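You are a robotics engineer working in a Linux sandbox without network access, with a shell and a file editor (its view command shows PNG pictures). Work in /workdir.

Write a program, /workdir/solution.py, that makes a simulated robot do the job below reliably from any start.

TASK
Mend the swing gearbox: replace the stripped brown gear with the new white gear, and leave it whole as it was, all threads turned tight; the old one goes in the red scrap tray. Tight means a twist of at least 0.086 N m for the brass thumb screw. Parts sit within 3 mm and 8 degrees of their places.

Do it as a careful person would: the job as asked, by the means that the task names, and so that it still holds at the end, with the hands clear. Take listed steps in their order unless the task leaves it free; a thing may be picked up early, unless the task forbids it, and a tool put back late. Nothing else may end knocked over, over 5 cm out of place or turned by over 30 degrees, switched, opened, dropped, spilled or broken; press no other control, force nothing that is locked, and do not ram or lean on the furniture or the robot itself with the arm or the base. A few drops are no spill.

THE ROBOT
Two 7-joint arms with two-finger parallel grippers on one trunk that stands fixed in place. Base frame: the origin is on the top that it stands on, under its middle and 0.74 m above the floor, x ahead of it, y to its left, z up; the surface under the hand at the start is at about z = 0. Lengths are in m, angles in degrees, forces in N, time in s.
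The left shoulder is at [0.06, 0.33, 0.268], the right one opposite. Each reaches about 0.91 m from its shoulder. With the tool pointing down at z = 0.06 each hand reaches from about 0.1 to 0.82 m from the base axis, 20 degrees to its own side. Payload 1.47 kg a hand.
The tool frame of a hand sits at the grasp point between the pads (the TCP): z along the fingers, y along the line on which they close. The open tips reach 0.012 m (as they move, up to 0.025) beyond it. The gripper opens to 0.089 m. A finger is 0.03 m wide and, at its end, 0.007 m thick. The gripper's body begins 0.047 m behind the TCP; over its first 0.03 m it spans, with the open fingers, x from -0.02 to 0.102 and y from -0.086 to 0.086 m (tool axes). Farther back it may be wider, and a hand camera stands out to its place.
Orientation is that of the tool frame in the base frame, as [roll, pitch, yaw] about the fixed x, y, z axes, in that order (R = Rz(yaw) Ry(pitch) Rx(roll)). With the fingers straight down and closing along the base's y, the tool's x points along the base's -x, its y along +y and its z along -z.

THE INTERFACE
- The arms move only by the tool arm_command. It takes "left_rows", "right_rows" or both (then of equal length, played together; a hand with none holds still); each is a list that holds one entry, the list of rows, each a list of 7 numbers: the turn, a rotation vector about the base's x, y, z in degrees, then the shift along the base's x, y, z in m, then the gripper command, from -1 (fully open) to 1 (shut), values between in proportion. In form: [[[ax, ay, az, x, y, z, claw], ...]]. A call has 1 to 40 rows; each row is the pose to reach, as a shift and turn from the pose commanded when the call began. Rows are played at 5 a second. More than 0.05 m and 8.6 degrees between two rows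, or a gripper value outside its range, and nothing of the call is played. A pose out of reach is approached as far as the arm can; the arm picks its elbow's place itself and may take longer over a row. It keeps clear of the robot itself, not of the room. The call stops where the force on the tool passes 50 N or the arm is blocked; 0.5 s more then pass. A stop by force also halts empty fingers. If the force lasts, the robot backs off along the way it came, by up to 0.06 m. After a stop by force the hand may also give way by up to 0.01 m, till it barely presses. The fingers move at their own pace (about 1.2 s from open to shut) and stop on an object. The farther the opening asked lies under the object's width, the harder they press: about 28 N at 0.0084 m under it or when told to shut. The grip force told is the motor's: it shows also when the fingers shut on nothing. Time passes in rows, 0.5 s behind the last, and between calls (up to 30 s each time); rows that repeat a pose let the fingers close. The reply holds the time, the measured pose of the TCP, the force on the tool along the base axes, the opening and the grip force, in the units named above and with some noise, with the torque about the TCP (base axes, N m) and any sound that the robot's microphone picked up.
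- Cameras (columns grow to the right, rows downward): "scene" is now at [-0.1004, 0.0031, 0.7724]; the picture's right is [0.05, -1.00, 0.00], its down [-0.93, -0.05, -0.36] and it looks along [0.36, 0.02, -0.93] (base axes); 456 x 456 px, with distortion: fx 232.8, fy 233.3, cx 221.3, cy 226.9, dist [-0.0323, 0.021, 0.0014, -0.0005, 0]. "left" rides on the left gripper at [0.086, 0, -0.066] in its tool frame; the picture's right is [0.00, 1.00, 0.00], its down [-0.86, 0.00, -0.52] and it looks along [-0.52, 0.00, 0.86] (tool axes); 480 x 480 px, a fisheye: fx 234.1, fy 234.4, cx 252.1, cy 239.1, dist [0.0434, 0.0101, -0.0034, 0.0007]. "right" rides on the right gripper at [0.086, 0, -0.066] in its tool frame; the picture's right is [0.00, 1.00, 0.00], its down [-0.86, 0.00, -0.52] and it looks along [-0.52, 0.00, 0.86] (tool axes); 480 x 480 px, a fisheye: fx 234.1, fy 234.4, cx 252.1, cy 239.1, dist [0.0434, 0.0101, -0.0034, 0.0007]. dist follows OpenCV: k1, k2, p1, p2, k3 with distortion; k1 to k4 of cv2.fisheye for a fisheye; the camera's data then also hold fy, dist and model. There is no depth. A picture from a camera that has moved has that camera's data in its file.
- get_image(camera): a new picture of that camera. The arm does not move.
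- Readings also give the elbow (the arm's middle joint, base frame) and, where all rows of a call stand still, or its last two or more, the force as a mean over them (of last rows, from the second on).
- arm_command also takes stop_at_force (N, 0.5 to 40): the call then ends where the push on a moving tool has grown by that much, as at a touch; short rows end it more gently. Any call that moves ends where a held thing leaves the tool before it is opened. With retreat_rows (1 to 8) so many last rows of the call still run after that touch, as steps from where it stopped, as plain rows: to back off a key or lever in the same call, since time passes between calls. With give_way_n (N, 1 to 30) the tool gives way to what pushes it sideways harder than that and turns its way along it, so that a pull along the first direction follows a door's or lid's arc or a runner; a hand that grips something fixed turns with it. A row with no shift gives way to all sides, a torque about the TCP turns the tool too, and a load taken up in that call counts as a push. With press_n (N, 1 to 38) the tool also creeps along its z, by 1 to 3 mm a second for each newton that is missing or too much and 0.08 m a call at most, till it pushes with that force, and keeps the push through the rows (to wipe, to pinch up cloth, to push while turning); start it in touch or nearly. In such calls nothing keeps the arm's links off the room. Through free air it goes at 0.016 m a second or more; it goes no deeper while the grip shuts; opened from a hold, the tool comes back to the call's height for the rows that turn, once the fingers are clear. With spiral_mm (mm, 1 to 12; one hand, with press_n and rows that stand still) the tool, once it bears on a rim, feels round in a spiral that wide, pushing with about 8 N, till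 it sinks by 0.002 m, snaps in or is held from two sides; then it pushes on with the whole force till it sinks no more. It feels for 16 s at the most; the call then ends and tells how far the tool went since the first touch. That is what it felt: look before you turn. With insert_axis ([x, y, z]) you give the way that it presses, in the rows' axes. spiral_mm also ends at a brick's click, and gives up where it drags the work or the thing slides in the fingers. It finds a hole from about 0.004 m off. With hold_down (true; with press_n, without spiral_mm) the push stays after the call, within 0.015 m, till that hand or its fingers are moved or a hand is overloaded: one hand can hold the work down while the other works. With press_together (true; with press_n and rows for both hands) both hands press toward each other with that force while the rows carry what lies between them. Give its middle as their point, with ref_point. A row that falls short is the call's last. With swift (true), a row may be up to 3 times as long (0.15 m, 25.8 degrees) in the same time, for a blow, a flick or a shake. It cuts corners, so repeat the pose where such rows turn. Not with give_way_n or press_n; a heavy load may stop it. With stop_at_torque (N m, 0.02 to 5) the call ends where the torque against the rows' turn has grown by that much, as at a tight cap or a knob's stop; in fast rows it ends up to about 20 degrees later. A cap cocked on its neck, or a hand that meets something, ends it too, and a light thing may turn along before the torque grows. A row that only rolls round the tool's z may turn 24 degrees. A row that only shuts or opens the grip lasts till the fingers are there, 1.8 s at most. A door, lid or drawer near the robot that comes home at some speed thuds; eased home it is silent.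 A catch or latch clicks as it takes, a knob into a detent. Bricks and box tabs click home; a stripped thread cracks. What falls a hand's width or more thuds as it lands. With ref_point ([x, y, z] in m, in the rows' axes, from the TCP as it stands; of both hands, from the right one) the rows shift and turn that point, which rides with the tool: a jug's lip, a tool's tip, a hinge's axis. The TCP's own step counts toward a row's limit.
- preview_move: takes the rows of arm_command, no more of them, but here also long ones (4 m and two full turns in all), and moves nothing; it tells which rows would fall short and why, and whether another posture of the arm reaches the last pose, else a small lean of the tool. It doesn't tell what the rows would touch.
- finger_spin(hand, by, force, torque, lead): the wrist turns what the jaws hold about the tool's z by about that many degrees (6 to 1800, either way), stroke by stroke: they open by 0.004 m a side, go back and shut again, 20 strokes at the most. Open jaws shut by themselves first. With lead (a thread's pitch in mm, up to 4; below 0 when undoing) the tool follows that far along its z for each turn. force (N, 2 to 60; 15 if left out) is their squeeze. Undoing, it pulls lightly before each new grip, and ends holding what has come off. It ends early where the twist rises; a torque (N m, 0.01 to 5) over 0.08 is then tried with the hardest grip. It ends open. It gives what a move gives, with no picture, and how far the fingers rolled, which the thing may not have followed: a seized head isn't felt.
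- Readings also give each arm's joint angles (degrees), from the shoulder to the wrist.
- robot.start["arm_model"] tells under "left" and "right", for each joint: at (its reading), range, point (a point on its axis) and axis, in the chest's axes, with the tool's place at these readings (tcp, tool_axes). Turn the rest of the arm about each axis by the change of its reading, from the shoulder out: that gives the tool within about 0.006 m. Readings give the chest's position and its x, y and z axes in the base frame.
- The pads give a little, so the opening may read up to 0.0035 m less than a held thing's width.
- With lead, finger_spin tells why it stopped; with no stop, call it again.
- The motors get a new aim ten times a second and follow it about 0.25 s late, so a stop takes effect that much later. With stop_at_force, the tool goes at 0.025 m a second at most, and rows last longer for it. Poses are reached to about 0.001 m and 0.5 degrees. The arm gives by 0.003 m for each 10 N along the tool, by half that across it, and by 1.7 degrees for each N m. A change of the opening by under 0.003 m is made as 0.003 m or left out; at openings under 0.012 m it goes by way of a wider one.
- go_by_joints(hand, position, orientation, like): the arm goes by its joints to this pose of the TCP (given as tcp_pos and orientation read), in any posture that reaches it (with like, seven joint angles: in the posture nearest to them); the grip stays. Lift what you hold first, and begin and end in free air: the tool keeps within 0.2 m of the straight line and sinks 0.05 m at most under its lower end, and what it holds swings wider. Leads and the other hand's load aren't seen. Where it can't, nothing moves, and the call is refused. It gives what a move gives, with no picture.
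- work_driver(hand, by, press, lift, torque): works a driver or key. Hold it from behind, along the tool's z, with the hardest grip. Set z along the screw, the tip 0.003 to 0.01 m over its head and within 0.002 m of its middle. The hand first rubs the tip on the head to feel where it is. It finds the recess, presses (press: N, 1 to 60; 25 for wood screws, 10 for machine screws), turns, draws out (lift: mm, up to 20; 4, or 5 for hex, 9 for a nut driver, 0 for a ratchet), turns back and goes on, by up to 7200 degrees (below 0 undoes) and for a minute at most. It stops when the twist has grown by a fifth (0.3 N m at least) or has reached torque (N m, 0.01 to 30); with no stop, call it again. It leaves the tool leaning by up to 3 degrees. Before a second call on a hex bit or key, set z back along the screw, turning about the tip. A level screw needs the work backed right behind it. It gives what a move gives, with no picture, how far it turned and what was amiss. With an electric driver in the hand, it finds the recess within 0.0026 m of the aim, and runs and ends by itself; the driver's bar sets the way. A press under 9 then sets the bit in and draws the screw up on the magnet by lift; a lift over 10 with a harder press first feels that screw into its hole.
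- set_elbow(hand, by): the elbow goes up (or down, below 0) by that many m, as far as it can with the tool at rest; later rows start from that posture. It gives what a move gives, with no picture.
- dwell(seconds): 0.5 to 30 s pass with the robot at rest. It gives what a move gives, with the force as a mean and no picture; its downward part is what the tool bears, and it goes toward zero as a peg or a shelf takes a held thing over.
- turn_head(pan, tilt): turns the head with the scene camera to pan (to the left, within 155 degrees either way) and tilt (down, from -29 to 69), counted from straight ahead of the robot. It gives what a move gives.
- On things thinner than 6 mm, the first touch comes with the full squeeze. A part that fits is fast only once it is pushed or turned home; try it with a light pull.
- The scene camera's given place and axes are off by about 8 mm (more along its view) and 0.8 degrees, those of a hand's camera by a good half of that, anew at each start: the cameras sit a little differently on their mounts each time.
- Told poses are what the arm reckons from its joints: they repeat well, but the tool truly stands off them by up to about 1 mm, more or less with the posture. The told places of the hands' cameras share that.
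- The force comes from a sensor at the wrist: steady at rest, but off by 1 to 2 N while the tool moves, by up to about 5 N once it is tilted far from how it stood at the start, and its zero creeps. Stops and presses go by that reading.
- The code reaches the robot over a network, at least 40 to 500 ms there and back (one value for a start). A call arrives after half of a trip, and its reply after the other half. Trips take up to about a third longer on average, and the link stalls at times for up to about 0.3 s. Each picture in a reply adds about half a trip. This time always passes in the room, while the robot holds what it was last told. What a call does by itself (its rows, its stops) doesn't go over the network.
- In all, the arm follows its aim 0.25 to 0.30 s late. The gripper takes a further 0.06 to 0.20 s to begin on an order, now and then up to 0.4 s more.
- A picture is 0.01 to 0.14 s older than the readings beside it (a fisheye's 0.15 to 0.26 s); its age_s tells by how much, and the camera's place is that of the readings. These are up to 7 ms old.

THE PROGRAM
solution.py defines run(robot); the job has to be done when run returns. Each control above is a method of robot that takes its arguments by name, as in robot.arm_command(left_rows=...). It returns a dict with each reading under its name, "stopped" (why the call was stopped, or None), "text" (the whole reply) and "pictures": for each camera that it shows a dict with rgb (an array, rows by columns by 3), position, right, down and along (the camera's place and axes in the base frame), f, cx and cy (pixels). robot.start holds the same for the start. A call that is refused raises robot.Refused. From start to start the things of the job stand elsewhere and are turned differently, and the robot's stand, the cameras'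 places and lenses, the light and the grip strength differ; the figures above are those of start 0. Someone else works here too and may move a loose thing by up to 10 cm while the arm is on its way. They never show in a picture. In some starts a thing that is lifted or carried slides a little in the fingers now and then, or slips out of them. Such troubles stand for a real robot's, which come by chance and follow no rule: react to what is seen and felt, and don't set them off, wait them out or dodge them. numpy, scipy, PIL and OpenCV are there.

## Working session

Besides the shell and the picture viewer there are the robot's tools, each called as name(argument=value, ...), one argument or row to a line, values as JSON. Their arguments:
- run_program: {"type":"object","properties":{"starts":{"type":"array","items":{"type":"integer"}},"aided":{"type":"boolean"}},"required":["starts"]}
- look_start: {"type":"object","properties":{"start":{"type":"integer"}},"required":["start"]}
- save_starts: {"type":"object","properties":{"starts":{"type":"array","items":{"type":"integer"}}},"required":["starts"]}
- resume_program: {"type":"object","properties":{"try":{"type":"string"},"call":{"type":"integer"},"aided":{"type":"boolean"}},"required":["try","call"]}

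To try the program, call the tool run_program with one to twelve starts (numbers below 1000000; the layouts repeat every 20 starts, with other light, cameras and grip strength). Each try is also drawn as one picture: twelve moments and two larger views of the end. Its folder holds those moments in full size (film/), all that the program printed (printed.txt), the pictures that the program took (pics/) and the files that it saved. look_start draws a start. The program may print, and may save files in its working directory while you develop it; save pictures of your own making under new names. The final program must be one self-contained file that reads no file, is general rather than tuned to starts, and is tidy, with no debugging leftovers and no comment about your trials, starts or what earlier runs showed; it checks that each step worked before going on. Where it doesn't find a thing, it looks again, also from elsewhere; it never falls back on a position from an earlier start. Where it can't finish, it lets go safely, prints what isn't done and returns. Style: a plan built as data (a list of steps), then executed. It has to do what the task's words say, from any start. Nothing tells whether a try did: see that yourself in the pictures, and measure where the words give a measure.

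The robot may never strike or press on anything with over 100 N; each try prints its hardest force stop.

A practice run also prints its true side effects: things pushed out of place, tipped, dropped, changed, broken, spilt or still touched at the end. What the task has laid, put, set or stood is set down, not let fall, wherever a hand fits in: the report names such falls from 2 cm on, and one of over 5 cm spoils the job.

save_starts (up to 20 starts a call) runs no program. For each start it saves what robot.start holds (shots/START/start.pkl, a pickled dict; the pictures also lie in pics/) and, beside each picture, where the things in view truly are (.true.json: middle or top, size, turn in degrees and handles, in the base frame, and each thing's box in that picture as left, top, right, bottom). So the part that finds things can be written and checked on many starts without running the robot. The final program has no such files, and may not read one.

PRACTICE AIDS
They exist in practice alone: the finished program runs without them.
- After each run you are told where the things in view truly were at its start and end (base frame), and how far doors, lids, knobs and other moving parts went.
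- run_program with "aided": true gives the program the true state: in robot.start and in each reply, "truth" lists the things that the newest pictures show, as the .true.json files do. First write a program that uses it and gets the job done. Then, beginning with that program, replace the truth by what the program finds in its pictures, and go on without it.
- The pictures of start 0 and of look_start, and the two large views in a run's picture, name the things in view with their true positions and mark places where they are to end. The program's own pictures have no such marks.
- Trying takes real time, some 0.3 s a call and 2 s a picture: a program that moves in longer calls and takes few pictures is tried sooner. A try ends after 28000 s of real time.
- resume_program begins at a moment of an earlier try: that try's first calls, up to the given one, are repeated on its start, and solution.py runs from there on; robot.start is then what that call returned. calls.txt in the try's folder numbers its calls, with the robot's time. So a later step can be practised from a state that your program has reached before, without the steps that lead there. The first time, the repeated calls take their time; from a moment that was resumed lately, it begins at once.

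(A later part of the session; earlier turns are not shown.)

run_program(
  starts=[2,3,5,6,8,10,18,19],
  aided=true,
)

```text
start 2: the program ran to its end; ended at 857 s after 427 calls; force stops 0; side effects: none; picture: runs/011_start2/film.png
truly, at the start (base frame, m): white gear middle [0.186, -0.126, 0.013], turned -101.0 degrees; cream gearbox cover middle [0.323, -0.133, 0.081], turned -90.0 degrees; brass thumb screw middle [0.283, -0.12, 0.081], turned -90.0 degrees; brass thumb screw middle [0.363, -0.12, 0.081], turned -90.0 degrees; black swing knob middle [0.323, -0.12, 0.105], turned -90.0 degrees; red scrap tray top [0.303, 0.135, 0.004], turned -90.0 degrees; screw block middle [0.368, -0.355, 0.009], turned -90.0 degrees; leaflet middle [0.573, -0.05, 0.133], turned -81.0 degrees; red scrap tray middle [0.303, 0.135, 0.012], turned -90.0 degrees; black dimmer knob middle [0.353, 0.295, 0.008], turned -90.0 degrees; cream fan regulator middle [0.273, 0.325, 0.02], turned -90.0 degrees; blue regulator knob middle [0.353, 0.355, 0.008], turned -55.0 degrees
truly, at the end (base frame, m): white gear middle [0.323, -0.12, 0.069], turned -100.0 degrees; cream gearbox cover middle [0.323, -0.133, 0.081], turned -90.0 degrees; brass thumb screw middle [0.283, -0.12, 0.081], turned -133.0 degrees; brass thumb screw middle [0.363, -0.12, 0.081], turned -161.0 degrees; black swing knob middle [0.323, -0.12, 0.105], turned -91.0 degrees; stripped brown gear middle [0.303, 0.135, 0.017], turned -90.0 degrees; red scrap tray top [0.303, 0.135, 0.004], turned -90.0 degrees; leaflet middle [0.573, -0.05, 0.133], turned -81.0 degrees; screw block middle [0.368, -0.355, 0.009], turned -90.0 degrees; red scrap tray middle [0.303, 0.135,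 0.012], turned -90.0 degrees; white socket module middle [0.273, 0.41, 0.015], turned -90.0 degrees; fan switchboard middle [0.333, 0.6, 0.023], turned -90.0 degrees; grey dimmer module middle [0.353, 0.42, 0.02], turned -90.0 degrees; cream fan regulator middle [0.273, 0.325, 0.02], turned -90.0 degrees; blue regulator knob middle [0.353, 0.355, 0.008], turned -55.0 degrees; black dimmer knob middle [0.353, 0.295, 0.008], turned -90.0 degrees
 0.1202] pos [ 0.3231 -0.1187  0.123 ] [179.9, 0.2, 90.3] F [-2.6  0.2  7.4] T [0.02 0.12 0.01] w 0.0195 gf 28.1 []
push t 834.0 cmd [ 0.3224 -0.1195  0.1192] pos [ 0.3231 -0.1187  0.123 ] [179.9, 0.2, 90.3] F [-3.9 -0.6  9.8] T [0.02 0.12 0.  ] w 0.0195 gf 28.2 []
push t 835.3 cmd [ 0.3217 -0.1196  0.1182] pos [ 0.3231 -0.1187  0.1229] [179.8, 0.2, 90.2] F [-2.3 -1.4 11.5] T [-0.06  0.12  0.  ] w 0.0195 gf 28.1 []
push t 836.7 cmd [ 0.3213 -0.1199  0.1172] pos [ 0.323  -0.1186  0.1229] [179.7, 0.1, 90.2] F [-1.1 -2.6 12.9] T [-0.02  0.1   0.  ] w 0.0195 gf 27.9 []
push t 838.0 cmd [ 0.3211 -0.1203  0.1162] pos [ 0.3229 -0.1186  0.1229] [179.6, 0.0, 90.2] F [-2.1 -1.4 14.2] T [-0.01  0.1   0.  ] w 0.0195 gf 27.9 []
push t 839.3 cmd [ 0.3207 -0.1206  0.1152] pos [ 0.3229 -0.1186  0.1229] [179.6, 0.0, 90.2] F [-3.  -1.9 16.6] T [-0.04  0.13  0.  ] w 0.0195 gf 27.7 []
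relax t 840.6 cmd [ 0.323  -0.1186  0.123 ] pos [ 0.323  -0.1187  0.1231] [179.9, 0.3, 90.2] F [ 0.4 -0.5  1.7] T [0.09 0.06 0.  ] w 0.0195 gf 28.5 []
pulltest t 842.0 cmd [ 0.323  -0.1188  0.1244] pos [ 0.323  -0.1189  0.124 ] [180.0, 0.3, 90.2] F [ 0.2 -0.4  0.8] T [0.06 0.03 0.  ] w 0.0195 gf 28.1 []
  INHAND knob_in t 842.9 ([0.2, -1.0, -17.0], -91.0, 0) w 0.0195 gf 27.7
   TRUE white gear [0.323, -0.12, 0.069] [0.025, 0.025, 0.026] -100.0 0 [0.056, 0.082]
   TRUE cream gearbox cover [0.323, -0.133, 0.081] [0.074, 0.096, 0.017] -90.0 0 [0.072, 0.089]
   TRUE brass thumb screw [0.283, -0.12, 0.081] [0.018, 0.018, 0.028] -133.0 0 [0.067, 0.095]
   TRUE brass thumb screw [0.363, -0.12, 0.081] [0.018, 0.018, 0.028] -161.0 0 [0.067, 0.095]
   TRUE black swing knob [0.323, -0.12, 0.106] [0.02, 0.02, 0.02] -91.0 0 [0.096, 0.116]
knob top t 850.4 cmd [ 0.3229 -0.12    0.1407] pos [ 0.3229 -0.12    0.1407] [179.9, 0.0, 90.4] F [0.6 0.1 1.2] T [-0.02  0.09  0.  ] w 0.0 gf 22.7 ['stopped in row 7 (right hand): the force on the tool changed by as much as was asked; the commanded pose now l']
press t 853.7 cmd [ 0.3244 -0.1193  0.139 ] pos [ 0.3244 -0.1193  0.139 ] [-179.6, 0.2, 89.5] F [-10.6 -11.4  35.3] T [-0.28  0.41 -0.01] w 0.0 gf 21.8 ['heard: snap']
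knob top t 855.8 cmd [ 0.3228 -0.1195  0.1393] pos [ 0.3228 -0.1195  0.1393] [179.8, -0.3, 90.0] F [ 0.7 -0.5  1.6] T [0.   0.04 0.01] w 0.0 gf 22.5 ['stopped in row 2 (right hand): the force on the tool changed by as much as was asked; the commanded pose now l']
   TRUE black swing knob [0.323, -0.12, 0.105] [0.02, 0.02, 0.02] -91.0 0 [0.095, 0.115]

start 3: the program ran to its end; ended at 367 s after 182 calls; force stops 1, the hardest at 50 N; side effects: none; picture: runs/011_start3/film.png
truly, at the start (base frame, m): white gear middle [0.431, -0.069, 0.013], turned -171.0 degrees; cream gearbox cover middle [0.323, -0.133, 0.081], turned -90.0 degrees; brass thumb screw middle [0.283, -0.12, 0.081], turned -90.0 degrees; brass thumb screw middle [0.363, -0.12, 0.081], turned -90.0 degrees; black swing knob middle [0.323, -0.12, 0.105], turned -90.0 degrees; red scrap tray top [0.303, 0.135, 0.004], turned -90.0 degrees; screw block middle [0.368, -0.355, 0.009], turned -90.0 degrees; leaflet middle [0.602, -0.111, 0.133], turned -98.0 degrees; red scrap tray middle [0.303, 0.135, 0.012], turned -90.0 degrees; black dimmer knob middle [0.353, 0.295, 0.008], turned -90.0 degrees
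truly, at the end (base frame, m): black crank gear middle [0.323, -0.144, 0.055], turned -90.0 degrees; white gear middle [0.491, -0.02, 0.013], turned -170.0 degrees; cream gearbox cover middle [0.383, -0.277, 0.009], turned -90.0 degrees; brass thumb screw middle [0.368, -0.333, 0.024], turned 109.0 degrees; brass thumb screw middle [0.367, -0.377, 0.024], turned 108.0 degrees; black swing knob middle [0.283, -0.27, 0.01], turned -90.0 degrees; stripped brown gear middle [0.303, 0.135, 0.017], turned -90.0 degrees; red scrap tray top [0.303, 0.135, 0.004], turned -90.0 degrees; leaflet middle [0.602, -0.111, 0.133], turned -98.0 degrees; screw block middle [0.368, -0.355, 0.009], turned -90.0 degrees; red scrap tray middle [0.303, 0.135, 0.012], turned -90.0 degrees; white socket module middle [0.273, 0.41, 0.015], turned -90.0 degrees; fan switchboard middle [0.333, 0.6, 0.023], turned -90.0 degrees; grey dimmer module middle [0.353, 0.42, 0.02], turned -90.0 degrees; cream fan regulator middle [0.273, 0.325, 0.02], turned -90.0 degrees; blue regulator knob middle [0.353, 0.355, 0.008], turned -55.0 degrees
hanged by as much as was asked; the commanded pose now ']
   TRUE brass thumb screw [0.368, -0.333, 0.024] [0.018, 0.018, 0.028] 109.0 0 [0.01, 0.038]
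   TRUE brass thumb screw [0.367, -0.377, 0.024] [0.018, 0.018, 0.028] 108.0 0 [0.01, 0.038]
   TRUE screw block [0.368, -0.355, 0.009] [0.08, 0.04, 0.018] -90.0 0 [0.0, 0.018]
cover grip t 296.3 cmd [ 0.323  -0.12    0.1014] pos [ 0.323  -0.1199  0.1013] [179.7, 0.0, 89.9] F [-0.5 -0.3 -0.6] T [ 0.06 -0.1  -0.02] w 0.0231 gf 27.9 []
  INHAND cover_grip t 296.3 ([0.0, -13.1, -20.3], -90.0, 0) w 0.0231 gf 27.9
  INHAND cover_up t 299.3 ([-0.2, -12.7, -20.3], -90.0, 0) w 0.0231 gf 28.3
  INHAND cover_carried t 302.8 ([0.0, -12.8, -20.3], -90.0, 0) w 0.0231 gf 28.0
cover down t 308.1 cmd [ 0.383  -0.2646  0.0293] pos [ 0.383  -0.2646  0.0293] [179.9, 0.1, 89.9] F [-0.5 -0.2  0.3] T [ 0.03 -0.08 -0.01] w 0.0231 gf 27.9 ['stopped in row 13 (right hand): the force on the tool changed by as much as was asked; the commanded pose now ']
brown grip t 320.5 cmd [ 0.323  -0.1199  0.0978] pos [ 0.323  -0.1198  0.0978] [179.9, -0.2, 89.9] F [-0.3 -0.5 -0.4] T [ 0.07 -0.05 -0.03] w 0.0128 gf 27.7 []
  INHAND brown_grip t 320.5 ([0.0, -0.2, -28.8], -90.0, 0) w 0.0128 gf 27.7
lift t 322.8 cmd [ 0.323  -0.12    0.1018] pos [ 0.3236 -0.1199  0.102 ] [180.0, 0.1, 90.4] F [-1.4  2.  -1. ] T [ 0.15 -0.04 -0.03] w 0.0128 gf 28.2 []
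lift t 324.6 cmd [ 0.3233 -0.12    0.1059] pos [ 0.3236 -0.1201  0.106 ] [180.0, 0.3, 90.4] F [-0.4 -0.2 -0.9] T [ 0.06 -0.06 -0.02] w 0.0128 gf 27.7 []
  INHAND brown_up t 327.8 ([0.1, 0.4, -29.1], -90.0, 0) w 0.0128 gf 27.7
  INHAND brown_carried t 331.8 ([-0.5, -0.2, -28.8], -90.0, 0) w 0.0128 gf 27.7
brown down t 338.1 cmd [0.303  0.1352 0.0459] pos [0.303  0.1352 0.0459] [-179.9, 0.1, 90.1] F [-0.5 -0.3  0.1] T [ 0.04 -0.09 -0.02] w 0.0128 gf 28.0 ['stopped in row 17 (right hand): the force on the tool changed by as much as was asked; the commanded pose now ']
white grip t 361.3 cmd [ 0.437  -0.0658  0.0591] pos [ 0.437  -0.0658  0.0591] [-176.9, -1.4, 90.7] F [-0.6 -0.2 -0.9] T [ 0.04 -0.09 -0.03] w 0.0111 gf 0.1 ['stopped in row 1 (right hand): the force on the tool passed its limit at 50 N (the readings are from after the']
  INHAND white_grip t 361.3 ([54.0, 45.8, -46.1], -170.0, 0) w 0.0111 gf 0.1
  INHAND white_carried t 365.1 ([167.4, 100.0, -149.4], -170.0, 0) w 0.0 gf 22.1
   TRUE white gear [0.491, -0.02, 0.013] [0.025, 0.025, 0.026] -170.0 0 [0.0, 0.026]
LOST white gear at white_carried

start 5: the program ran to its end; ended at 853 s after 404 calls; force stops 0; side effects: none; picture: runs/011_start5/film.png
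truly, at the start (base frame, m): white gear middle [0.145, -0.019, 0.013], turned 167.0 degrees; cream gearbox cover middle [0.323, -0.033, 0.081], turned -90.0 degrees; brass thumb screw middle [0.283, -0.02, 0.081], turned -90.0 degrees; brass thumb screw middle [0.363, -0.02, 0.081], turned -90.0 degrees; black swing knob middle [0.323, -0.02, 0.105], turned -90.0 degrees; red scrap tray top [0.303, 0.235, 0.004], turned -90.0 degrees; leaflet middle [0.588, 0.051, 0.133], turned -88.0 degrees; red scrap tray middle [0.303, 0.235, 0.012], turned -90.0 degrees; screw block middle [0.368, -0.255, 0.009], turned -90.0 degrees; black dimmer knob middle [0.353, 0.395, 0.008], turned -90.0 degrees; cream fan regulator middle [0.273, 0.425, 0.02], turned -90.0 degrees; blue regulator knob middle [0.353, 0.455, 0.008], turned -55.0 degrees
truly, at the end (base frame, m): white gear middle [0.323, -0.02, 0.069], turned 165.0 degrees; cream gearbox cover middle [0.32, -0.032, 0.081], turned -106.0 degrees; brass thumb screw middle [0.283, -0.02, 0.081], turned 23.0 degrees; brass thumb screw middle [0.361, -0.031, 0.081], turned 28.0 degrees; black swing knob middle [0.323, -0.02, 0.105], turned -89.0 degrees; stripped brown gear middle [0.304, 0.236, 0.017], turned -90.0 degrees; red scrap tray top [0.303, 0.235, 0.004], turned -90.0 degrees; leaflet middle [0.588, 0.051, 0.133], turned -88.0 degrees; screw block middle [0.365, -0.255, 0.009], turned -96.0 degrees; red scrap tray middle [0.303, 0.235, 0.012], turned -90.0 degrees; white socket module middle [0.273, 0.51, 0.015], turned -90.0 degrees; cream fan regulator middle [0.273, 0.425, 0.02], turned -90.0 degrees; grey dimmer module middle [0.353, 0.52, 0.02], turned -90.0 degrees; blue regulator knob middle [0.353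, 0.455, 0.008], turned -55.0 degrees; black dimmer knob middle [0.353, 0.395, 0.008], turned -90.0 degrees; fan switchboard middle [0.333, 0.7, 0.023], turned -90.0 degrees
 -0.0208  0.1213] pos [ 0.3227 -0.0206  0.1229] [179.9, 0.1, 90.1] F [-2.  -2.8  5.9] T [0.09 0.06 0.01] w 0.0196 gf 27.5 []
push t 825.7 cmd [ 0.3219 -0.0211  0.1203] pos [ 0.3227 -0.0207  0.1229] [179.9, 0.0, 90.2] F [-2.9 -1.6  7.6] T [0.1  0.07 0.01] w 0.0196 gf 28.1 []
push t 827.2 cmd [ 0.3215 -0.0212  0.1193] pos [ 0.3226 -0.0207  0.1229] [179.8, -0.1, 90.1] F [-1.6 -1.8  8.9] T [0.11 0.05 0.01] w 0.0196 gf 28.2 []
push t 828.7 cmd [ 0.3212 -0.0214  0.1183] pos [ 0.3226 -0.0207  0.1228] [179.8, -0.1, 90.1] F [-2.5 -2.7 11.3] T [0.08 0.07 0.01] w 0.0196 gf 27.4 []
push t 830.2 cmd [ 0.3208 -0.0217  0.1173] pos [ 0.3226 -0.0207  0.1228] [179.8, -0.1, 90.1] F [-2.4 -2.8 11.2] T [0.08 0.08 0.01] w 0.0196 gf 27.6 []
push t 831.8 cmd [ 0.3205 -0.0221  0.1163] pos [ 0.3225 -0.0207  0.1228] [179.6, -0.1, 90.1] F [-1.3 -2.9 12.8] T [0.06 0.07 0.01] w 0.0196 gf 28.0 []
relax t 833.3 cmd [ 0.3226 -0.0207  0.1229] pos [ 0.3226 -0.0206  0.123 ] [179.9, 0.0, 90.1] F [ 0.3 -0.8  1.6] T [0.12 0.   0.  ] w 0.0196 gf 27.9 []
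pulltest t 834.8 cmd [ 0.3225 -0.0206  0.1246] pos [ 0.3225 -0.0204  0.1244] [-180.0, 0.1, 90.1] F [-2.  -1.   0.7] T [0.13 0.03 0.01] w 0.0196 gf 27.8 []
  INHAND knob_in t 835.9 ([0.6, 0.6, -16.6], -90.0, 0) w 0.0196 gf 27.9
   TRUE white gear [0.323, -0.02, 0.069] [0.025, 0.025, 0.026] 165.0 0 [0.056, 0.082]
   TRUE cream gearbox cover [0.32, -0.032, 0.081] [0.074, 0.096, 0.017] -106.0 0 [0.072, 0.089]
   TRUE brass thumb screw [0.283, -0.02, 0.081] [0.018, 0.018, 0.028] 23.0 1 [0.067, 0.095]
   TRUE brass thumb screw [0.361, -0.031, 0.081] [0.018, 0.018, 0.028] 28.0 0 [0.067, 0.095]
   TRUE black swing knob [0.323, -0.02, 0.106] [0.02, 0.02, 0.02] -90.0 0 [0.096, 0.116]
knob top t 844.7 cmd [ 0.3235 -0.02    0.1409] pos [ 0.3235 -0.02    0.1409] [-179.7, 0.0, 90.1] F [ 0.  -0.7  1.7] T [ 0.12 -0.02  0.  ] w 0.0 gf 22.1 ['stopped in row 7 (right hand): the force on the tool changed by as much as was asked; the commanded pose now l']
press t 848.2 cmd [ 0.3252 -0.0192  0.1391] pos [ 0.3252 -0.0192  0.1391] [179.5, 0.2, 89.6] F [ -9.1 -13.8  36.2] T [-0.23  0.26  0.08] w 0.0 gf 22.1 ['heard: snap']
knob top t 850.9 cmd [ 0.3243 -0.0199  0.1398] pos [ 0.3243 -0.0199  0.1398] [179.5, -0.3, 90.1] F [-0.7 -1.3  2.4] T [0.07 0.01 0.  ] w 0.0 gf 22.9 ['stopped in row 3 (right hand): the force on the tool changed by as much as was asked; the commanded pose now l']
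   TRUE black swing knob [0.323, -0.02, 0.105] [0.02, 0.02, 0.02] -89.0 0 [0.095, 0.115]

start 6: the program ran to its end; ended at 136 s after 61 calls; force stops 0; side effects: none; picture: runs/011_start6/film.png
truly, at the start (base frame, m): white gear middle [0.373, -0.099, 0.013], turned -129.0 degrees; cream gearbox cover middle [0.273, -0.083, 0.081], turned -90.0 degrees; brass thumb screw middle [0.233, -0.07, 0.081], turned -90.0 degrees; brass thumb screw middle [0.313, -0.07, 0.081], turned -90.0 degrees; black swing knob middle [0.273, -0.07, 0.105], turned -90.0 degrees; red scrap tray top [0.253, 0.185, 0.004], turned -90.0 degrees; leaflet middle [0.512, 0.051, 0.133], turned -91.0 degrees; red scrap tray middle [0.253, 0.185, 0.012], turned -90.0 degrees; screw block middle [0.318, -0.305, 0.009], turned -90.0 degrees; black dimmer knob middle [0.303, 0.345, 0.008], turned -90.0 degrees
truly, at the end (base frame, m): white gear middle [0.373, -0.099, 0.013], turned -129.0 degrees; cream gearbox cover middle [0.273, -0.083, 0.081], turned -90.0 degrees; brass thumb screw middle [0.233, -0.07, 0.085], turned -81.0 degrees; brass thumb screw middle [0.313, -0.07, 0.081], turned -90.0 degrees; black swing knob middle [0.153, -0.099, 0.01], turned -90.0 degrees; red scrap tray top [0.253, 0.185, 0.004], turned -90.0 degrees; screw block middle [0.318, -0.305, 0.009], turned -90.0 degrees; leaflet middle [0.512, 0.051, 0.133], turned -91.0 degrees; red scrap tray middle [0.253, 0.185, 0.012], turned -90.0 degrees; white socket module middle [0.223, 0.46, 0.015], turned -90.0 degrees; grey dimmer module middle [0.303, 0.47, 0.02], turned -90.0 degrees; cream fan regulator middle [0.223, 0.375, 0.02], turned -90.0 degrees; blue regulator knob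 middle [0.303, 0.405, 0.008], turned -55.0 degrees; fan switchboard middle [0.283, 0.65, 0.023], turned -90.0 degrees; black dimmer knob middle [0.303, 0.345, 0.008], turned -90.0 degrees
5] [-180.0, -0.3, 90.0] F [-0.6 -0.4  0.2] T [ 0.01  0.05 -0.01] w 0.0195 gf 27.8 ['heard: pop']
  INHAND knob_up t 44.0 ([0.5, 0.7, -17.1], -90.0, 0) w 0.0195 gf 28.1
  INHAND knob_carried t 47.6 ([0.0, 0.8, -16.8], -90.0, 0) w 0.0195 gf 28.2
knob down t 52.9 cmd [ 0.1524 -0.0993  0.0268] pos [ 0.1524 -0.0993  0.0268] [179.7, 0.2, 90.0] F [ 0.2  0.6 -0.1] T [-0.09  0.04 -0.01] w 0.0195 gf 27.3 ['stopped in row 11 (right hand): the force on the tool changed by as much as was asked; the commanded pose now ']
  stroke 0 t 67.4 150.78176523843302 dz 0.1 [-1.1 -0.6] [-2.9 -1.2  2. ] [ 0.01  0.   -0.02] 0.0179 None
  stroke 1 t 73.0 301.56353047686605 dz -0.4 [-0.3 -0.4] [-2.9 -0.8  1.9] [-0.01  0.02 -0.02] 0.0175 None
  stroke 2 t 78.9 452.3452957152991 dz -0.3 [-0.4 -0.4] [-3.1 -0.4  1.4] [-0.01  0.02 -0.02] 0.0179 None
  stroke 3 t 84.7 603.1270609537321 dz -0.4 [ 0.  -0.3] [0.2 0.1 0.2] [-0.09  0.    0.  ] 0.0179 None
  stroke 4 t 90.5 753.9088261921652 dz -0.5 [-0.5 -0.6] [-3.1 -1.   1.6] [ 0.05  0.02 -0.02] 0.0175 None
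  stroke 5 t 96.2 904.6905914305983 dz -0.5 [-0.4 -0.4] [-3.1 -0.2  1.5] [-0.18 -0.04 -0.02] 0.0175 None
  stroke 6 t 101.8 1055.4723566690313 dz 0.2 [-0.4 -0.5] [-3.4 -0.4  2. ] [-0.03 -0.02 -0.02] 0.0179 None
  stroke 7 t 107.2 1206.2541219074644 dz -0.7 [-0.3 -0.4] [-0.2  0.   0.5] [-0.08 -0.02  0.01] 0.0179 None
  stroke 8 t 112.8 1357.0358871458975 dz -0.6 [-0.5 -0.5] [-3.1 -0.3  1.6] [-0.02  0.14  0.  ] 0.0175 None
  stroke 9 t 118.6 1507.8176523843306 dz -0.6 [-0.3 -0.4] [-3.2 -0.3  2. ] [-0.04  0.04 -0.02] 0.0179 None
  stroke 10 t 124.4 1658.5994176227637 dz -0.2 [-0.3 -0.3] [-3.6  0.2  1.9] [-0.04 -0.02 -0.02] 0.0179 None
  stroke 11 t 130.6 1809.3811828611967 dz -0.2 [-0.6 -0.4] [-2.8  0.7 -0.8] [ 0.01  0.04 -0.01] 0.0179 None
screw out t 132.5 cmd [ 0.233  -0.07    0.1243] pos [ 0.232  -0.0705  0.115 ] [-179.7, -0.5, -159.2] F [  1.5   6.1 -21.2] T [ 0.02 -0.01  0.  ] w 0.0175 gf 28.1 []
STOP t 133.7 cmd [ 0.234  -0.0691  0.1502] pos [ 0.234  -0.0691  0.1502] [-179.9, 0.0, -159.3] F [ 0.4  0.5 -0.1] T [-0.08  0.07  0.01] w 0.0 gf 22.9 ['stopped in row 1 (right hand): the held thing left the tool; the commanded pose is now the measured one']
  INHAND screw_up t 133.7 ([-1.0, -0.9, -65.2], -81.0, 0) w 0.0 gf 22.9
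   TRUE brass thumb screw [0.233, -0.07, 0.085] [0.018, 0.018, 0.028] -81.0 0 [0.071, 0.099]
   TRUE brass thumb screw [0.313, -0.07, 0.081] [0.018, 0.018, 0.028] -90.0 0 [0.067, 0.095]
LOST brass thumb screw at screw_up

start 8: the program crashed; ended at 40 s after 31 calls; force stops 0; side effects: gb knob is still touched; picture: runs/011_start8/film.png
truly, at the start (base frame, m): white gear middle [0.115, -0.043, 0.013], turned -120.0 degrees; cream gearbox cover middle [0.273, -0.083, 0.081], turned -90.0 degrees; brass thumb screw middle [0.233, -0.07, 0.081], turned -90.0 degrees; brass thumb screw middle [0.313, -0.07, 0.081], turned -90.0 degrees; black swing knob middle [0.273, -0.07, 0.105], turned -90.0 degrees; red scrap tray top [0.253, 0.185, 0.004], turned -90.0 degrees; leaflet middle [0.513, -0.092, 0.133], turned -90.0 degrees; screw block middle [0.318, -0.305, 0.009], turned -90.0 degrees; red scrap tray middle [0.253, 0.185, 0.012], turned -90.0 degrees; black dimmer knob middle [0.303, 0.345, 0.008], turned -90.0 degrees
truly, at the end (base frame, m): white gear middle [0.115, -0.043, 0.013], turned -120.0 degrees; cream gearbox cover middle [0.273, -0.083, 0.081], turned -90.0 degrees; brass thumb screw middle [0.233, -0.07, 0.081], turned -90.0 degrees; brass thumb screw middle [0.313, -0.07, 0.081], turned -90.0 degrees; black swing knob middle [0.273, -0.07, 0.133], turned -90.0 degrees; red scrap tray top [0.253, 0.185, 0.004], turned -90.0 degrees; leaflet middle [0.513, -0.092, 0.133], turned -90.0 degrees; screw block middle [0.318, -0.305, 0.009], turned -90.0 degrees; red scrap tray middle [0.253, 0.185, 0.012], turned -90.0 degrees; white socket module middle [0.223, 0.46, 0.015], turned -90.0 degrees; grey dimmer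 module middle [0.303, 0.47, 0.02], turned -90.0 degrees; cream fan regulator middle [0.223, 0.375, 0.02], turned -90.0 degrees; blue regulator knob middle [0.303, 0.405, 0.008], turned -55.0 degrees; fan switchboard middle [0.283, 0.65, 0.023], turned -90.0 degrees; black dimmer knob middle [0.303, 0.345, 0.008], turned -90.0 degrees
knob grip t 35.4 cmd [ 0.273  -0.0699  0.1216] pos [ 0.2729 -0.0698  0.1215] [179.8, -0.4, 89.8] F [0.6 0.9 0.5] T [0.   0.06 0.  ] w 0.0196 gf 27.8 []
  INHAND knob_grip t 35.4 ([0.1, -0.2, -16.5], -90.0, 0) w 0.0196 gf 27.8
pull t 37.3 cmd [ 0.273  -0.07    0.1248] pos [ 0.273  -0.0698  0.1215] [-179.8, -0.3, 90.2] F [ 3.3  6.  -3.4] T [ 0.18 -0.11 -0.04] w 0.0196 gf 27.6 []
pull t 38.7 cmd [ 0.2731 -0.0701  0.1279] pos [ 0.2732 -0.0702  0.128 ] [-179.6, -0.1, 90.2] F [0.9 1.8 0. ] T [0.01 0.04 0.  ] w 0.0196 gf 28.2 ['heard: pop']
  INHAND knob_up t 39.6 ([0.4, -0.4, -16.8], -90.0, 0) w 0.0196 gf 27.8
Traceback (most recent call last):
  File "solution.py", line 95, in run
    try: job(robot)
         ~~~^^^^^^^
  File "solution.py", line 134, in job
    cspot, kspot = spots[0], spots[1]
                             ~~~~~^^^
IndexError: list index out of range

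start 10: the program ran to its end; ended at 332 s after 180 calls; force stops 0; side effects: none; picture: runs/011_start10/film.png
truly, at the start (base frame, m): white gear middle [0.463, 0.012, 0.013], turned 28.0 degrees; cream gearbox cover middle [0.323, -0.133, 0.081], turned -90.0 degrees; brass thumb screw middle [0.283, -0.12, 0.081], turned -90.0 degrees; brass thumb screw middle [0.363, -0.12, 0.081], turned -90.0 degrees; black swing knob middle [0.323, -0.12, 0.105], turned -90.0 degrees; red scrap tray top [0.303, 0.135, 0.004], turned -90.0 degrees; leaflet middle [0.57, -0.232, 0.133], turned -90.0 degrees; screw block middle [0.368, -0.355, 0.009], turned -90.0 degrees; red scrap tray middle [0.303, 0.135, 0.012], turned -90.0 degrees; black dimmer knob middle [0.353, 0.295, 0.008], turned -90.0 degrees; cream fan regulator middle [0.273, 0.325, 0.02], turned -90.0 degrees
truly, at the end (base frame, m): black crank gear middle [0.323, -0.144, 0.055], turned -90.0 degrees; white gear middle [0.536, 0.011, 0.013], turned 30.0 degrees; cream gearbox cover middle [0.383, -0.278, 0.009], turned -90.0 degrees; brass thumb screw middle [0.368, -0.333, 0.024], turned 108.0 degrees; brass thumb screw middle [0.367, -0.377, 0.024], turned 107.0 degrees; black swing knob middle [0.284, -0.27, 0.01], turned -90.0 degrees; stripped brown gear middle [0.303, 0.135, 0.017], turned -90.0 degrees; red scrap tray top [0.303, 0.135, 0.004], turned -90.0 degrees; red scrap tray middle [0.303, 0.135, 0.012], turned -90.0 degrees; leaflet middle [0.57, -0.232, 0.133], turned -90.0 degrees; white socket module middle [0.273, 0.41, 0.015], turned -90.0 degrees; black dimmer knob middle [0.353, 0.295, 0.008], turned -90.0 degrees; fan switchboard middle [0.333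, 0.6, 0.023], turned -90.0 degrees; grey dimmer module middle [0.353, 0.42, 0.02], turned -90.0 degrees; cream fan regulator middle [0.273, 0.325, 0.02], turned -90.0 degrees; blue regulator knob middle [0.353, 0.355, 0.008], turned -55.0 degrees
crew down t 262.8 cmd [ 0.3678 -0.3772  0.0518] pos [ 0.3678 -0.3772  0.0518] [179.9, 0.0, 90.2] F [-0.2  0.   0.3] T [-0.02 -0.03 -0.01] w 0.0179 gf 27.8 ['stopped in row 17 (right hand): the force on the tool changed by as much as was asked; the commanded pose now ']
   TRUE brass thumb screw [0.368, -0.333, 0.024] [0.018, 0.018, 0.028] 108.0 0 [0.01, 0.038]
   TRUE brass thumb screw [0.368, -0.377, 0.024] [0.018, 0.018, 0.028] 108.0 0 [0.01, 0.038]
   TRUE screw block [0.368, -0.355, 0.009] [0.08, 0.04, 0.018] -90.0 0 [0.0, 0.018]
cover grip t 273.7 cmd [ 0.323  -0.1198  0.102 ] pos [ 0.3229 -0.1197  0.1025] [180.0, 0.1, 90.2] F [-0.4  0.   0.2] T [-0.01 -0.06 -0.02] w 0.0231 gf 27.3 []
  INHAND cover_grip t 273.7 ([0.1, -13.3, -21.5], -90.0, 0) w 0.0231 gf 27.3
  INHAND cover_up t 276.4 ([-0.6, -12.8, -22.0], -90.0, 0) w 0.0231 gf 27.9
  INHAND cover_carried t 279.4 ([-0.1, -13.0, -21.5], -90.0, 0) w 0.0231 gf 28.2
cover down t 284.6 cmd [ 0.3837 -0.2647  0.0305] pos [ 0.3837 -0.2647  0.0305] [180.0, -0.1, 89.9] F [-0.5  0.4  0.2] T [-0.07 -0.07 -0.02] w 0.0231 gf 28.1 ['stopped in row 13 (right hand): the force on the tool changed by as much as was asked; the commanded pose now ']
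brown grip t 294.9 cmd [ 0.323 -0.12   0.098] pos [ 0.3231 -0.1201  0.0981] [180.0, 0.1, 89.8] F [-0.3  0.1  0. ] T [-0.01 -0.03 -0.02] w 0.0127 gf 27.8 []
  INHAND brown_grip t 294.9 ([-0.1, 0.1, -29.1], -90.0, 0) w 0.0127 gf 27.8
lift t 296.6 cmd [ 0.3231 -0.1198  0.1018] pos [ 0.3232 -0.1197  0.1018] [180.0, 0.1, 89.9] F [-0.4 -0.3  0. ] T [ 0.   -0.05 -0.03] w 0.0127 gf 27.9 []
lift t 298.2 cmd [ 0.323  -0.12    0.1058] pos [ 0.323  -0.12    0.1059] [-180.0, 0.1, 89.8] F [-0.4  0.2 -0.1] T [-0.05 -0.07 -0.02] w 0.0127 gf 27.9 []
  INHAND brown_up t 301.2 ([0.1, 0.9, -29.7], -90.0, 0) w 0.0127 gf 28.1
  INHAND brown_carried t 304.7 ([-0.1, 0.5, -29.1], -90.0, 1) w 0.0127 gf 27.9
brown down t 310.2 cmd [0.3033 0.1346 0.0464] pos [0.3033 0.1346 0.0464] [-179.7, -0.2, 90.2] F [-0.4  0.1  0.5] T [-0.05 -0.04 -0.01] w 0.0127 gf 28.5 ['stopped in row 17 (right hand): the force on the tool changed by as much as was asked; the commanded pose now ']
white grip t 330.0 cmd [0.463  0.012  0.0421] pos [0.4631 0.012  0.0423] [-179.8, 0.1, 90.3] F [-0.4  0.4  0. ] T [-0.06 -0.04 -0.02] w 0.0 gf 21.2 []
  INHAND white_grip t 330.0 ([72.9, -1.0, -29.3], 30.0, 0) w 0.0 gf 21.2
   TRUE white gear [0.536, 0.011, 0.013] [0.025, 0.025, 0.026] 30.0 0 [0.0, 0.026]
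LOST white gear at white_grip

start 18: the program ran to its end; ended at 359 s after 199 calls; force stops 0; side effects: none; picture: runs/011_start18/film.png
truly, at the start (base frame, m): white gear middle [0.328, -0.255, 0.013], turned -69.0 degrees; cream gearbox cover middle [0.323, -0.133, 0.081], turned -90.0 degrees; brass thumb screw middle [0.283, -0.12, 0.081], turned -90.0 degrees; brass thumb screw middle [0.363, -0.12, 0.081], turned -90.0 degrees; black swing knob middle [0.323, -0.12, 0.105], turned -90.0 degrees; red scrap tray top [0.303, 0.135, 0.004], turned -90.0 degrees; red scrap tray middle [0.303, 0.135, 0.012], turned -90.0 degrees; leaflet middle [0.587, -0.103, 0.133], turned -77.0 degrees; black dimmer knob middle [0.353, 0.295, 0.008], turned -90.0 degrees; blue regulator knob middle [0.353, 0.355, 0.008], turned -55.0 degrees; cream fan regulator middle [0.273, 0.325, 0.02], turned -90.0 degrees; screw block middle [0.368, -0.355, 0.009], turned -90.0 degrees; grey dimmer module middle [0.353, 0.42, 0.02], turned -90.0 degrees; white socket module middle [0.273, 0.41, 0.015], turned -90.0 degrees
truly, at the end (base frame, m): black crank gear middle [0.323, -0.144, 0.055], turned -90.0 degrees; white gear middle [0.323, -0.12, 0.069], turned -8.0 degrees; cream gearbox cover middle [0.211, -0.332, 0.009], turned -93.0 degrees; brass thumb screw middle [0.368, -0.334, 0.024], turned 107.0 degrees; brass thumb screw middle [0.368, -0.378, 0.024], turned 108.0 degrees; black swing knob middle [0.203, -0.15, 0.01], turned -90.0 degrees; stripped brown gear middle [0.303, 0.135, 0.017], turned -90.0 degrees; red scrap tray top [0.303, 0.135, 0.004], turned -90.0 degrees; screw block middle [0.368, -0.355, 0.009], turned -90.0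 degrees; white socket module middle [0.273, 0.41, 0.015], turned -90.0 degrees; fan switchboard middle [0.333, 0.6, 0.023], turned -90.0 degrees; grey dimmer module middle [0.353, 0.42, 0.02], turned -90.0 degrees; cream fan regulator middle [0.273, 0.325, 0.02], turned -90.0 degrees; leaflet middle [0.587, -0.103, 0.133], turned -77.0 degrees; blue regulator knob middle [0.353, 0.355, 0.008], turned -55.0 degrees; black dimmer knob middle [0.353, 0.295, 0.008], turned -90.0 degrees
.12    0.1061] [179.6, 0.1, 90.0] F [ 0.5  0.1 -1.2] T [-0.02  0.04  0.01] w 0.0127 gf 28.1 []
  INHAND brown_up t 295.2 ([0.3, 0.2, -28.2], -90.0, 0) w 0.0127 gf 27.9
  INHAND brown_carried t 298.5 ([-0.3, 0.4, -28.6], -90.0, 0) w 0.0127 gf 27.7
brown down t 304.1 cmd [0.3028 0.1344 0.0457] pos [0.3028 0.1344 0.0457] [179.7, 0.1, 90.0] F [ 0.4  0.4 -0.5] T [-0.08  0.03  0.  ] w 0.0127 gf 28.1 ['stopped in row 18 (right hand): the force on the tool changed by as much as was asked; the commanded pose now ']
white grip t 322.9 cmd [ 0.3282 -0.2548  0.0418] pos [ 0.3284 -0.2547  0.0417] [-179.9, 0.0, 30.3] F [ 0.2  0.1 -1. ] T [-0.02  0.01  0.01] w 0.0137 gf 27.8 []
  INHAND white_grip t 322.9 ([-0.4, -0.3, -28.7], -69.0, 0) w 0.0137 gf 27.8
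  INHAND white_carried t 326.8 ([-0.4, -0.4, -28.0], -9.0, 0) w 0.0137 gf 28.4
  INHAND white_over t 328.6 ([0.2, 0.0, -28.1], -10.0, 0) w 0.0137 gf 28.4
white down t 331.5 cmd [ 0.3233 -0.12    0.1446] pos [ 0.3233 -0.12    0.1446] [179.8, -0.1, 89.9] F [ 0.1  0.4 -1.1] T [-0.06  0.03  0.01] w 0.0137 gf 27.8 ['stopped in row 11 (right hand): the force on the tool changed by as much as was asked; the commanded pose now ']
spiral t 344.9 cmd [ 0.3226 -0.1196  0.0976] pos [ 0.3226 -0.1196  0.0976] [179.5, -0.2, 89.3] F [ 0.5  0.3 -0.6] T [-0.05 -0.03  0.01] w 0.0137 gf 27.7 ['the right tool went since the first touch: [-0.0011, 0.0001, -0.0002]', 'stopped in row 3 (right hand): it sank and bears again, or is held from two sides; the commanded pose is now t']
white down t 346.0 cmd [ 0.3226 -0.1195  0.0976] pos [ 0.3226 -0.1195  0.0976] [179.5, -0.2, 89.3] F [ 0.2  0.3 -0.7] T [-0.05  0.01  0.01] w 0.0137 gf 27.4 ['stopped in row 3 (right hand): the force on the tool changed by as much as was asked; the commanded pose now l']
  INHAND white_in t 346.0 ([0.4, -0.5, -28.6], -8.0, 0) w 0.0137 gf 27.4
   TRUE black crank gear [0.323, -0.144, 0.055] [0.034, 0.034, 0.018] -90.0 0 [0.046, 0.064]
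   TRUE white gear [0.323, -0.12, 0.069] [0.025, 0.025, 0.026] -8.0 0 [0.056, 0.082]
   TRUE cream gearbox cover [0.293, -0.353, 0.009] [0.074, 0.096, 0.017] -90.0 0 [0.0, 0.017]
cover grip t 357.0 cmd [ 0.2931 -0.34    0.0294] pos [ 0.2932 -0.3401  0.0292] [-179.7, -0.4, 90.3] F [ 0.2  0.3 -1.1] T [-0.05  0.01  0.01] w 0.0 gf 17.8 []
  INHAND cover_grip2 t 357.0 ([-82.2, 8.1, -20.2], -93.0, 0) w 0.0 gf 17.8
   TRUE cream gearbox cover [0.211, -0.332, 0.009] [0.074, 0.096, 0.017] -93.0 0 [0.0, 0.017]
LOST cream gearbox cover at cover_grip2

start 19: the program ran to its end; ended at 813 s after 422 calls; force stops 0; side effects: none; picture: runs/011_start19/film.png
truly, at the start (base frame, m): white gear middle [0.126, -0.142, 0.013], turned -151.0 degrees; cream gearbox cover middle [0.323, -0.183, 0.081], turned -90.0 degrees; brass thumb screw middle [0.283, -0.17, 0.081], turned -90.0 degrees; brass thumb screw middle [0.363, -0.17, 0.081], turned -90.0 degrees; black swing knob middle [0.323, -0.17, 0.105], turned -90.0 degrees; red scrap tray top [0.303, 0.085, 0.004], turned -90.0 degrees; screw block middle [0.368, -0.405, 0.009], turned -90.0 degrees; leaflet middle [0.615, -0.09, 0.133], turned -89.0 degrees; red scrap tray middle [0.303, 0.085, 0.012], turned -90.0 degrees; black dimmer knob middle [0.353, 0.245, 0.008], turned -90.0 degrees
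truly, at the end (base frame, m): white gear middle [0.323, -0.17, 0.069], turned -150.0 degrees; cream gearbox cover middle [0.323, -0.183, 0.081], turned -89.0 degrees; brass thumb screw middle [0.283, -0.17, 0.081], turned -132.0 degrees; brass thumb screw middle [0.363, -0.17, 0.081], turned -78.0 degrees; black swing knob middle [0.323, -0.17, 0.105], turned -90.0 degrees; stripped brown gear middle [0.303, 0.084, 0.017], turned -90.0 degrees; red scrap tray top [0.303, 0.085, 0.004], turned -90.0 degrees; screw block middle [0.368, -0.406, 0.009], turned -91.0 degrees; red scrap tray middle [0.303, 0.085, 0.012], turned -90.0 degrees; leaflet middle [0.615, -0.09, 0.133], turned -89.0 degrees; fan switchboard middle [0.333, 0.55, 0.023], turned -90.0 degrees; white socket module middle [0.273, 0.36, 0.015], turned -90.0 degrees; grey dimmer module middle [0.353, 0.37, 0.02], turned -90.0 degrees; cream fan regulator middle [0.273, 0.275, 0.02], turned -90.0 degrees; blue regulator knob middle [0.353, 0.305, 0.008], turned -55.0 degrees; black dimmer knob middle [0.353, 0.245, 0.008], turned -90.0 degrees
322  -0.1702  0.1157] pos [ 0.3228 -0.1695  0.1223] [179.8, -0.2, 90.0] F [-2.1 -1.3 16.8] T [0.05 0.1  0.04] w 0.0196 gf 27.8 []
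push t 792.2 cmd [ 0.3216 -0.1704  0.1147] pos [ 0.3228 -0.1695  0.1222] [179.8, -0.2, 90.0] F [-2.6 -1.8 19.2] T [0.04 0.14 0.04] w 0.0196 gf 27.9 []
push t 793.4 cmd [ 0.3211 -0.1707  0.1137] pos [ 0.3227 -0.1697  0.1222] [179.6, -0.4, 90.0] F [-0.7  0.3 20.6] T [0.06 0.1  0.04] w 0.0196 gf 28.1 []
push t 794.6 cmd [ 0.321  -0.1706  0.1127] pos [ 0.3227 -0.1695  0.1222] [179.6, -0.3, 90.0] F [-1.5 -1.9 23.5] T [0.01 0.11 0.05] w 0.0196 gf 27.9 []
push t 795.8 cmd [ 0.3208 -0.1709  0.1117] pos [ 0.3227 -0.1696  0.1221] [179.6, -0.4, 90.0] F [-1.9 -0.5 25.3] T [0.06 0.11 0.04] w 0.0196 gf 28.1 []
push t 797.0 cmd [ 0.3204 -0.171   0.1107] pos [ 0.3226 -0.1696  0.122 ] [179.4, -0.5, 90.0] F [-0.6 -1.  27. ] T [0.07 0.07 0.04] w 0.0196 gf 27.7 []
relax t 798.1 cmd [ 0.3225 -0.1697  0.1222] pos [ 0.3224 -0.1698  0.1224] [179.9, 0.0, 90.1] F [0.2 0.2 0.9] T [0.09 0.04 0.04] w 0.0196 gf 27.2 []
pulltest t 799.3 cmd [ 0.3227 -0.1698  0.1236] pos [ 0.3228 -0.1699  0.1231] [179.9, 0.0, 90.1] F [ 0.2 -0.4  0.3] T [0.08 0.03 0.03] w 0.0196 gf 27.1 []
  INHAND knob_in t 800.1 ([0.1, 0.1, -16.3], -91.0, 0) w 0.0196 gf 28.0
   TRUE white gear [0.323, -0.17, 0.069] [0.025, 0.025, 0.026] -150.0 0 [0.056, 0.082]
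   TRUE cream gearbox cover [0.323, -0.183, 0.081] [0.074, 0.096, 0.017] -89.0 0 [0.072, 0.089]
   TRUE brass thumb screw [0.283, -0.17, 0.081] [0.018, 0.018, 0.028] -132.0 0 [0.067, 0.095]
   TRUE brass thumb screw [0.363, -0.17, 0.081] [0.018, 0.018, 0.028] -78.0 0 [0.067, 0.095]
   TRUE black swing knob [0.323, -0.17, 0.106] [0.02, 0.02, 0.02] -90.0 0 [0.096, 0.116]
knob top t 806.4 cmd [ 0.323  -0.1701  0.141 ] pos [ 0.323  -0.1701  0.141 ] [-179.9, 0.0, 89.8] F [ 0.1 -0.9  0.7] T [0.11 0.04 0.04] w 0.0 gf 21.9 ['stopped in row 7 (right hand): the force on the tool changed by as much as was asked; the commanded pose now l']
press t 809.5 cmd [ 0.3241 -0.1697  0.1394] pos [ 0.3241 -0.1697  0.1394] [-179.9, 0.0, 89.7] F [-7.1 -8.8 34. ] T [-0.24  0.26  0.06] w 0.0 gf 22.1 ['heard: snap']
knob top t 811.5 cmd [ 0.3226 -0.1695  0.1394] pos [ 0.3226 -0.1695  0.1394] [179.8, -0.2, 90.1] F [ 0.2 -0.3  1.4] T [0.11 0.04 0.04] w 0.0 gf 21.5 ['stopped in row 3 (right hand): the force on the tool changed by as much as was asked; the commanded pose now l']
   TRUE black swing knob [0.323, -0.17, 0.105] [0.02, 0.02, 0.02] -90.0 0 [0.095, 0.115]
```

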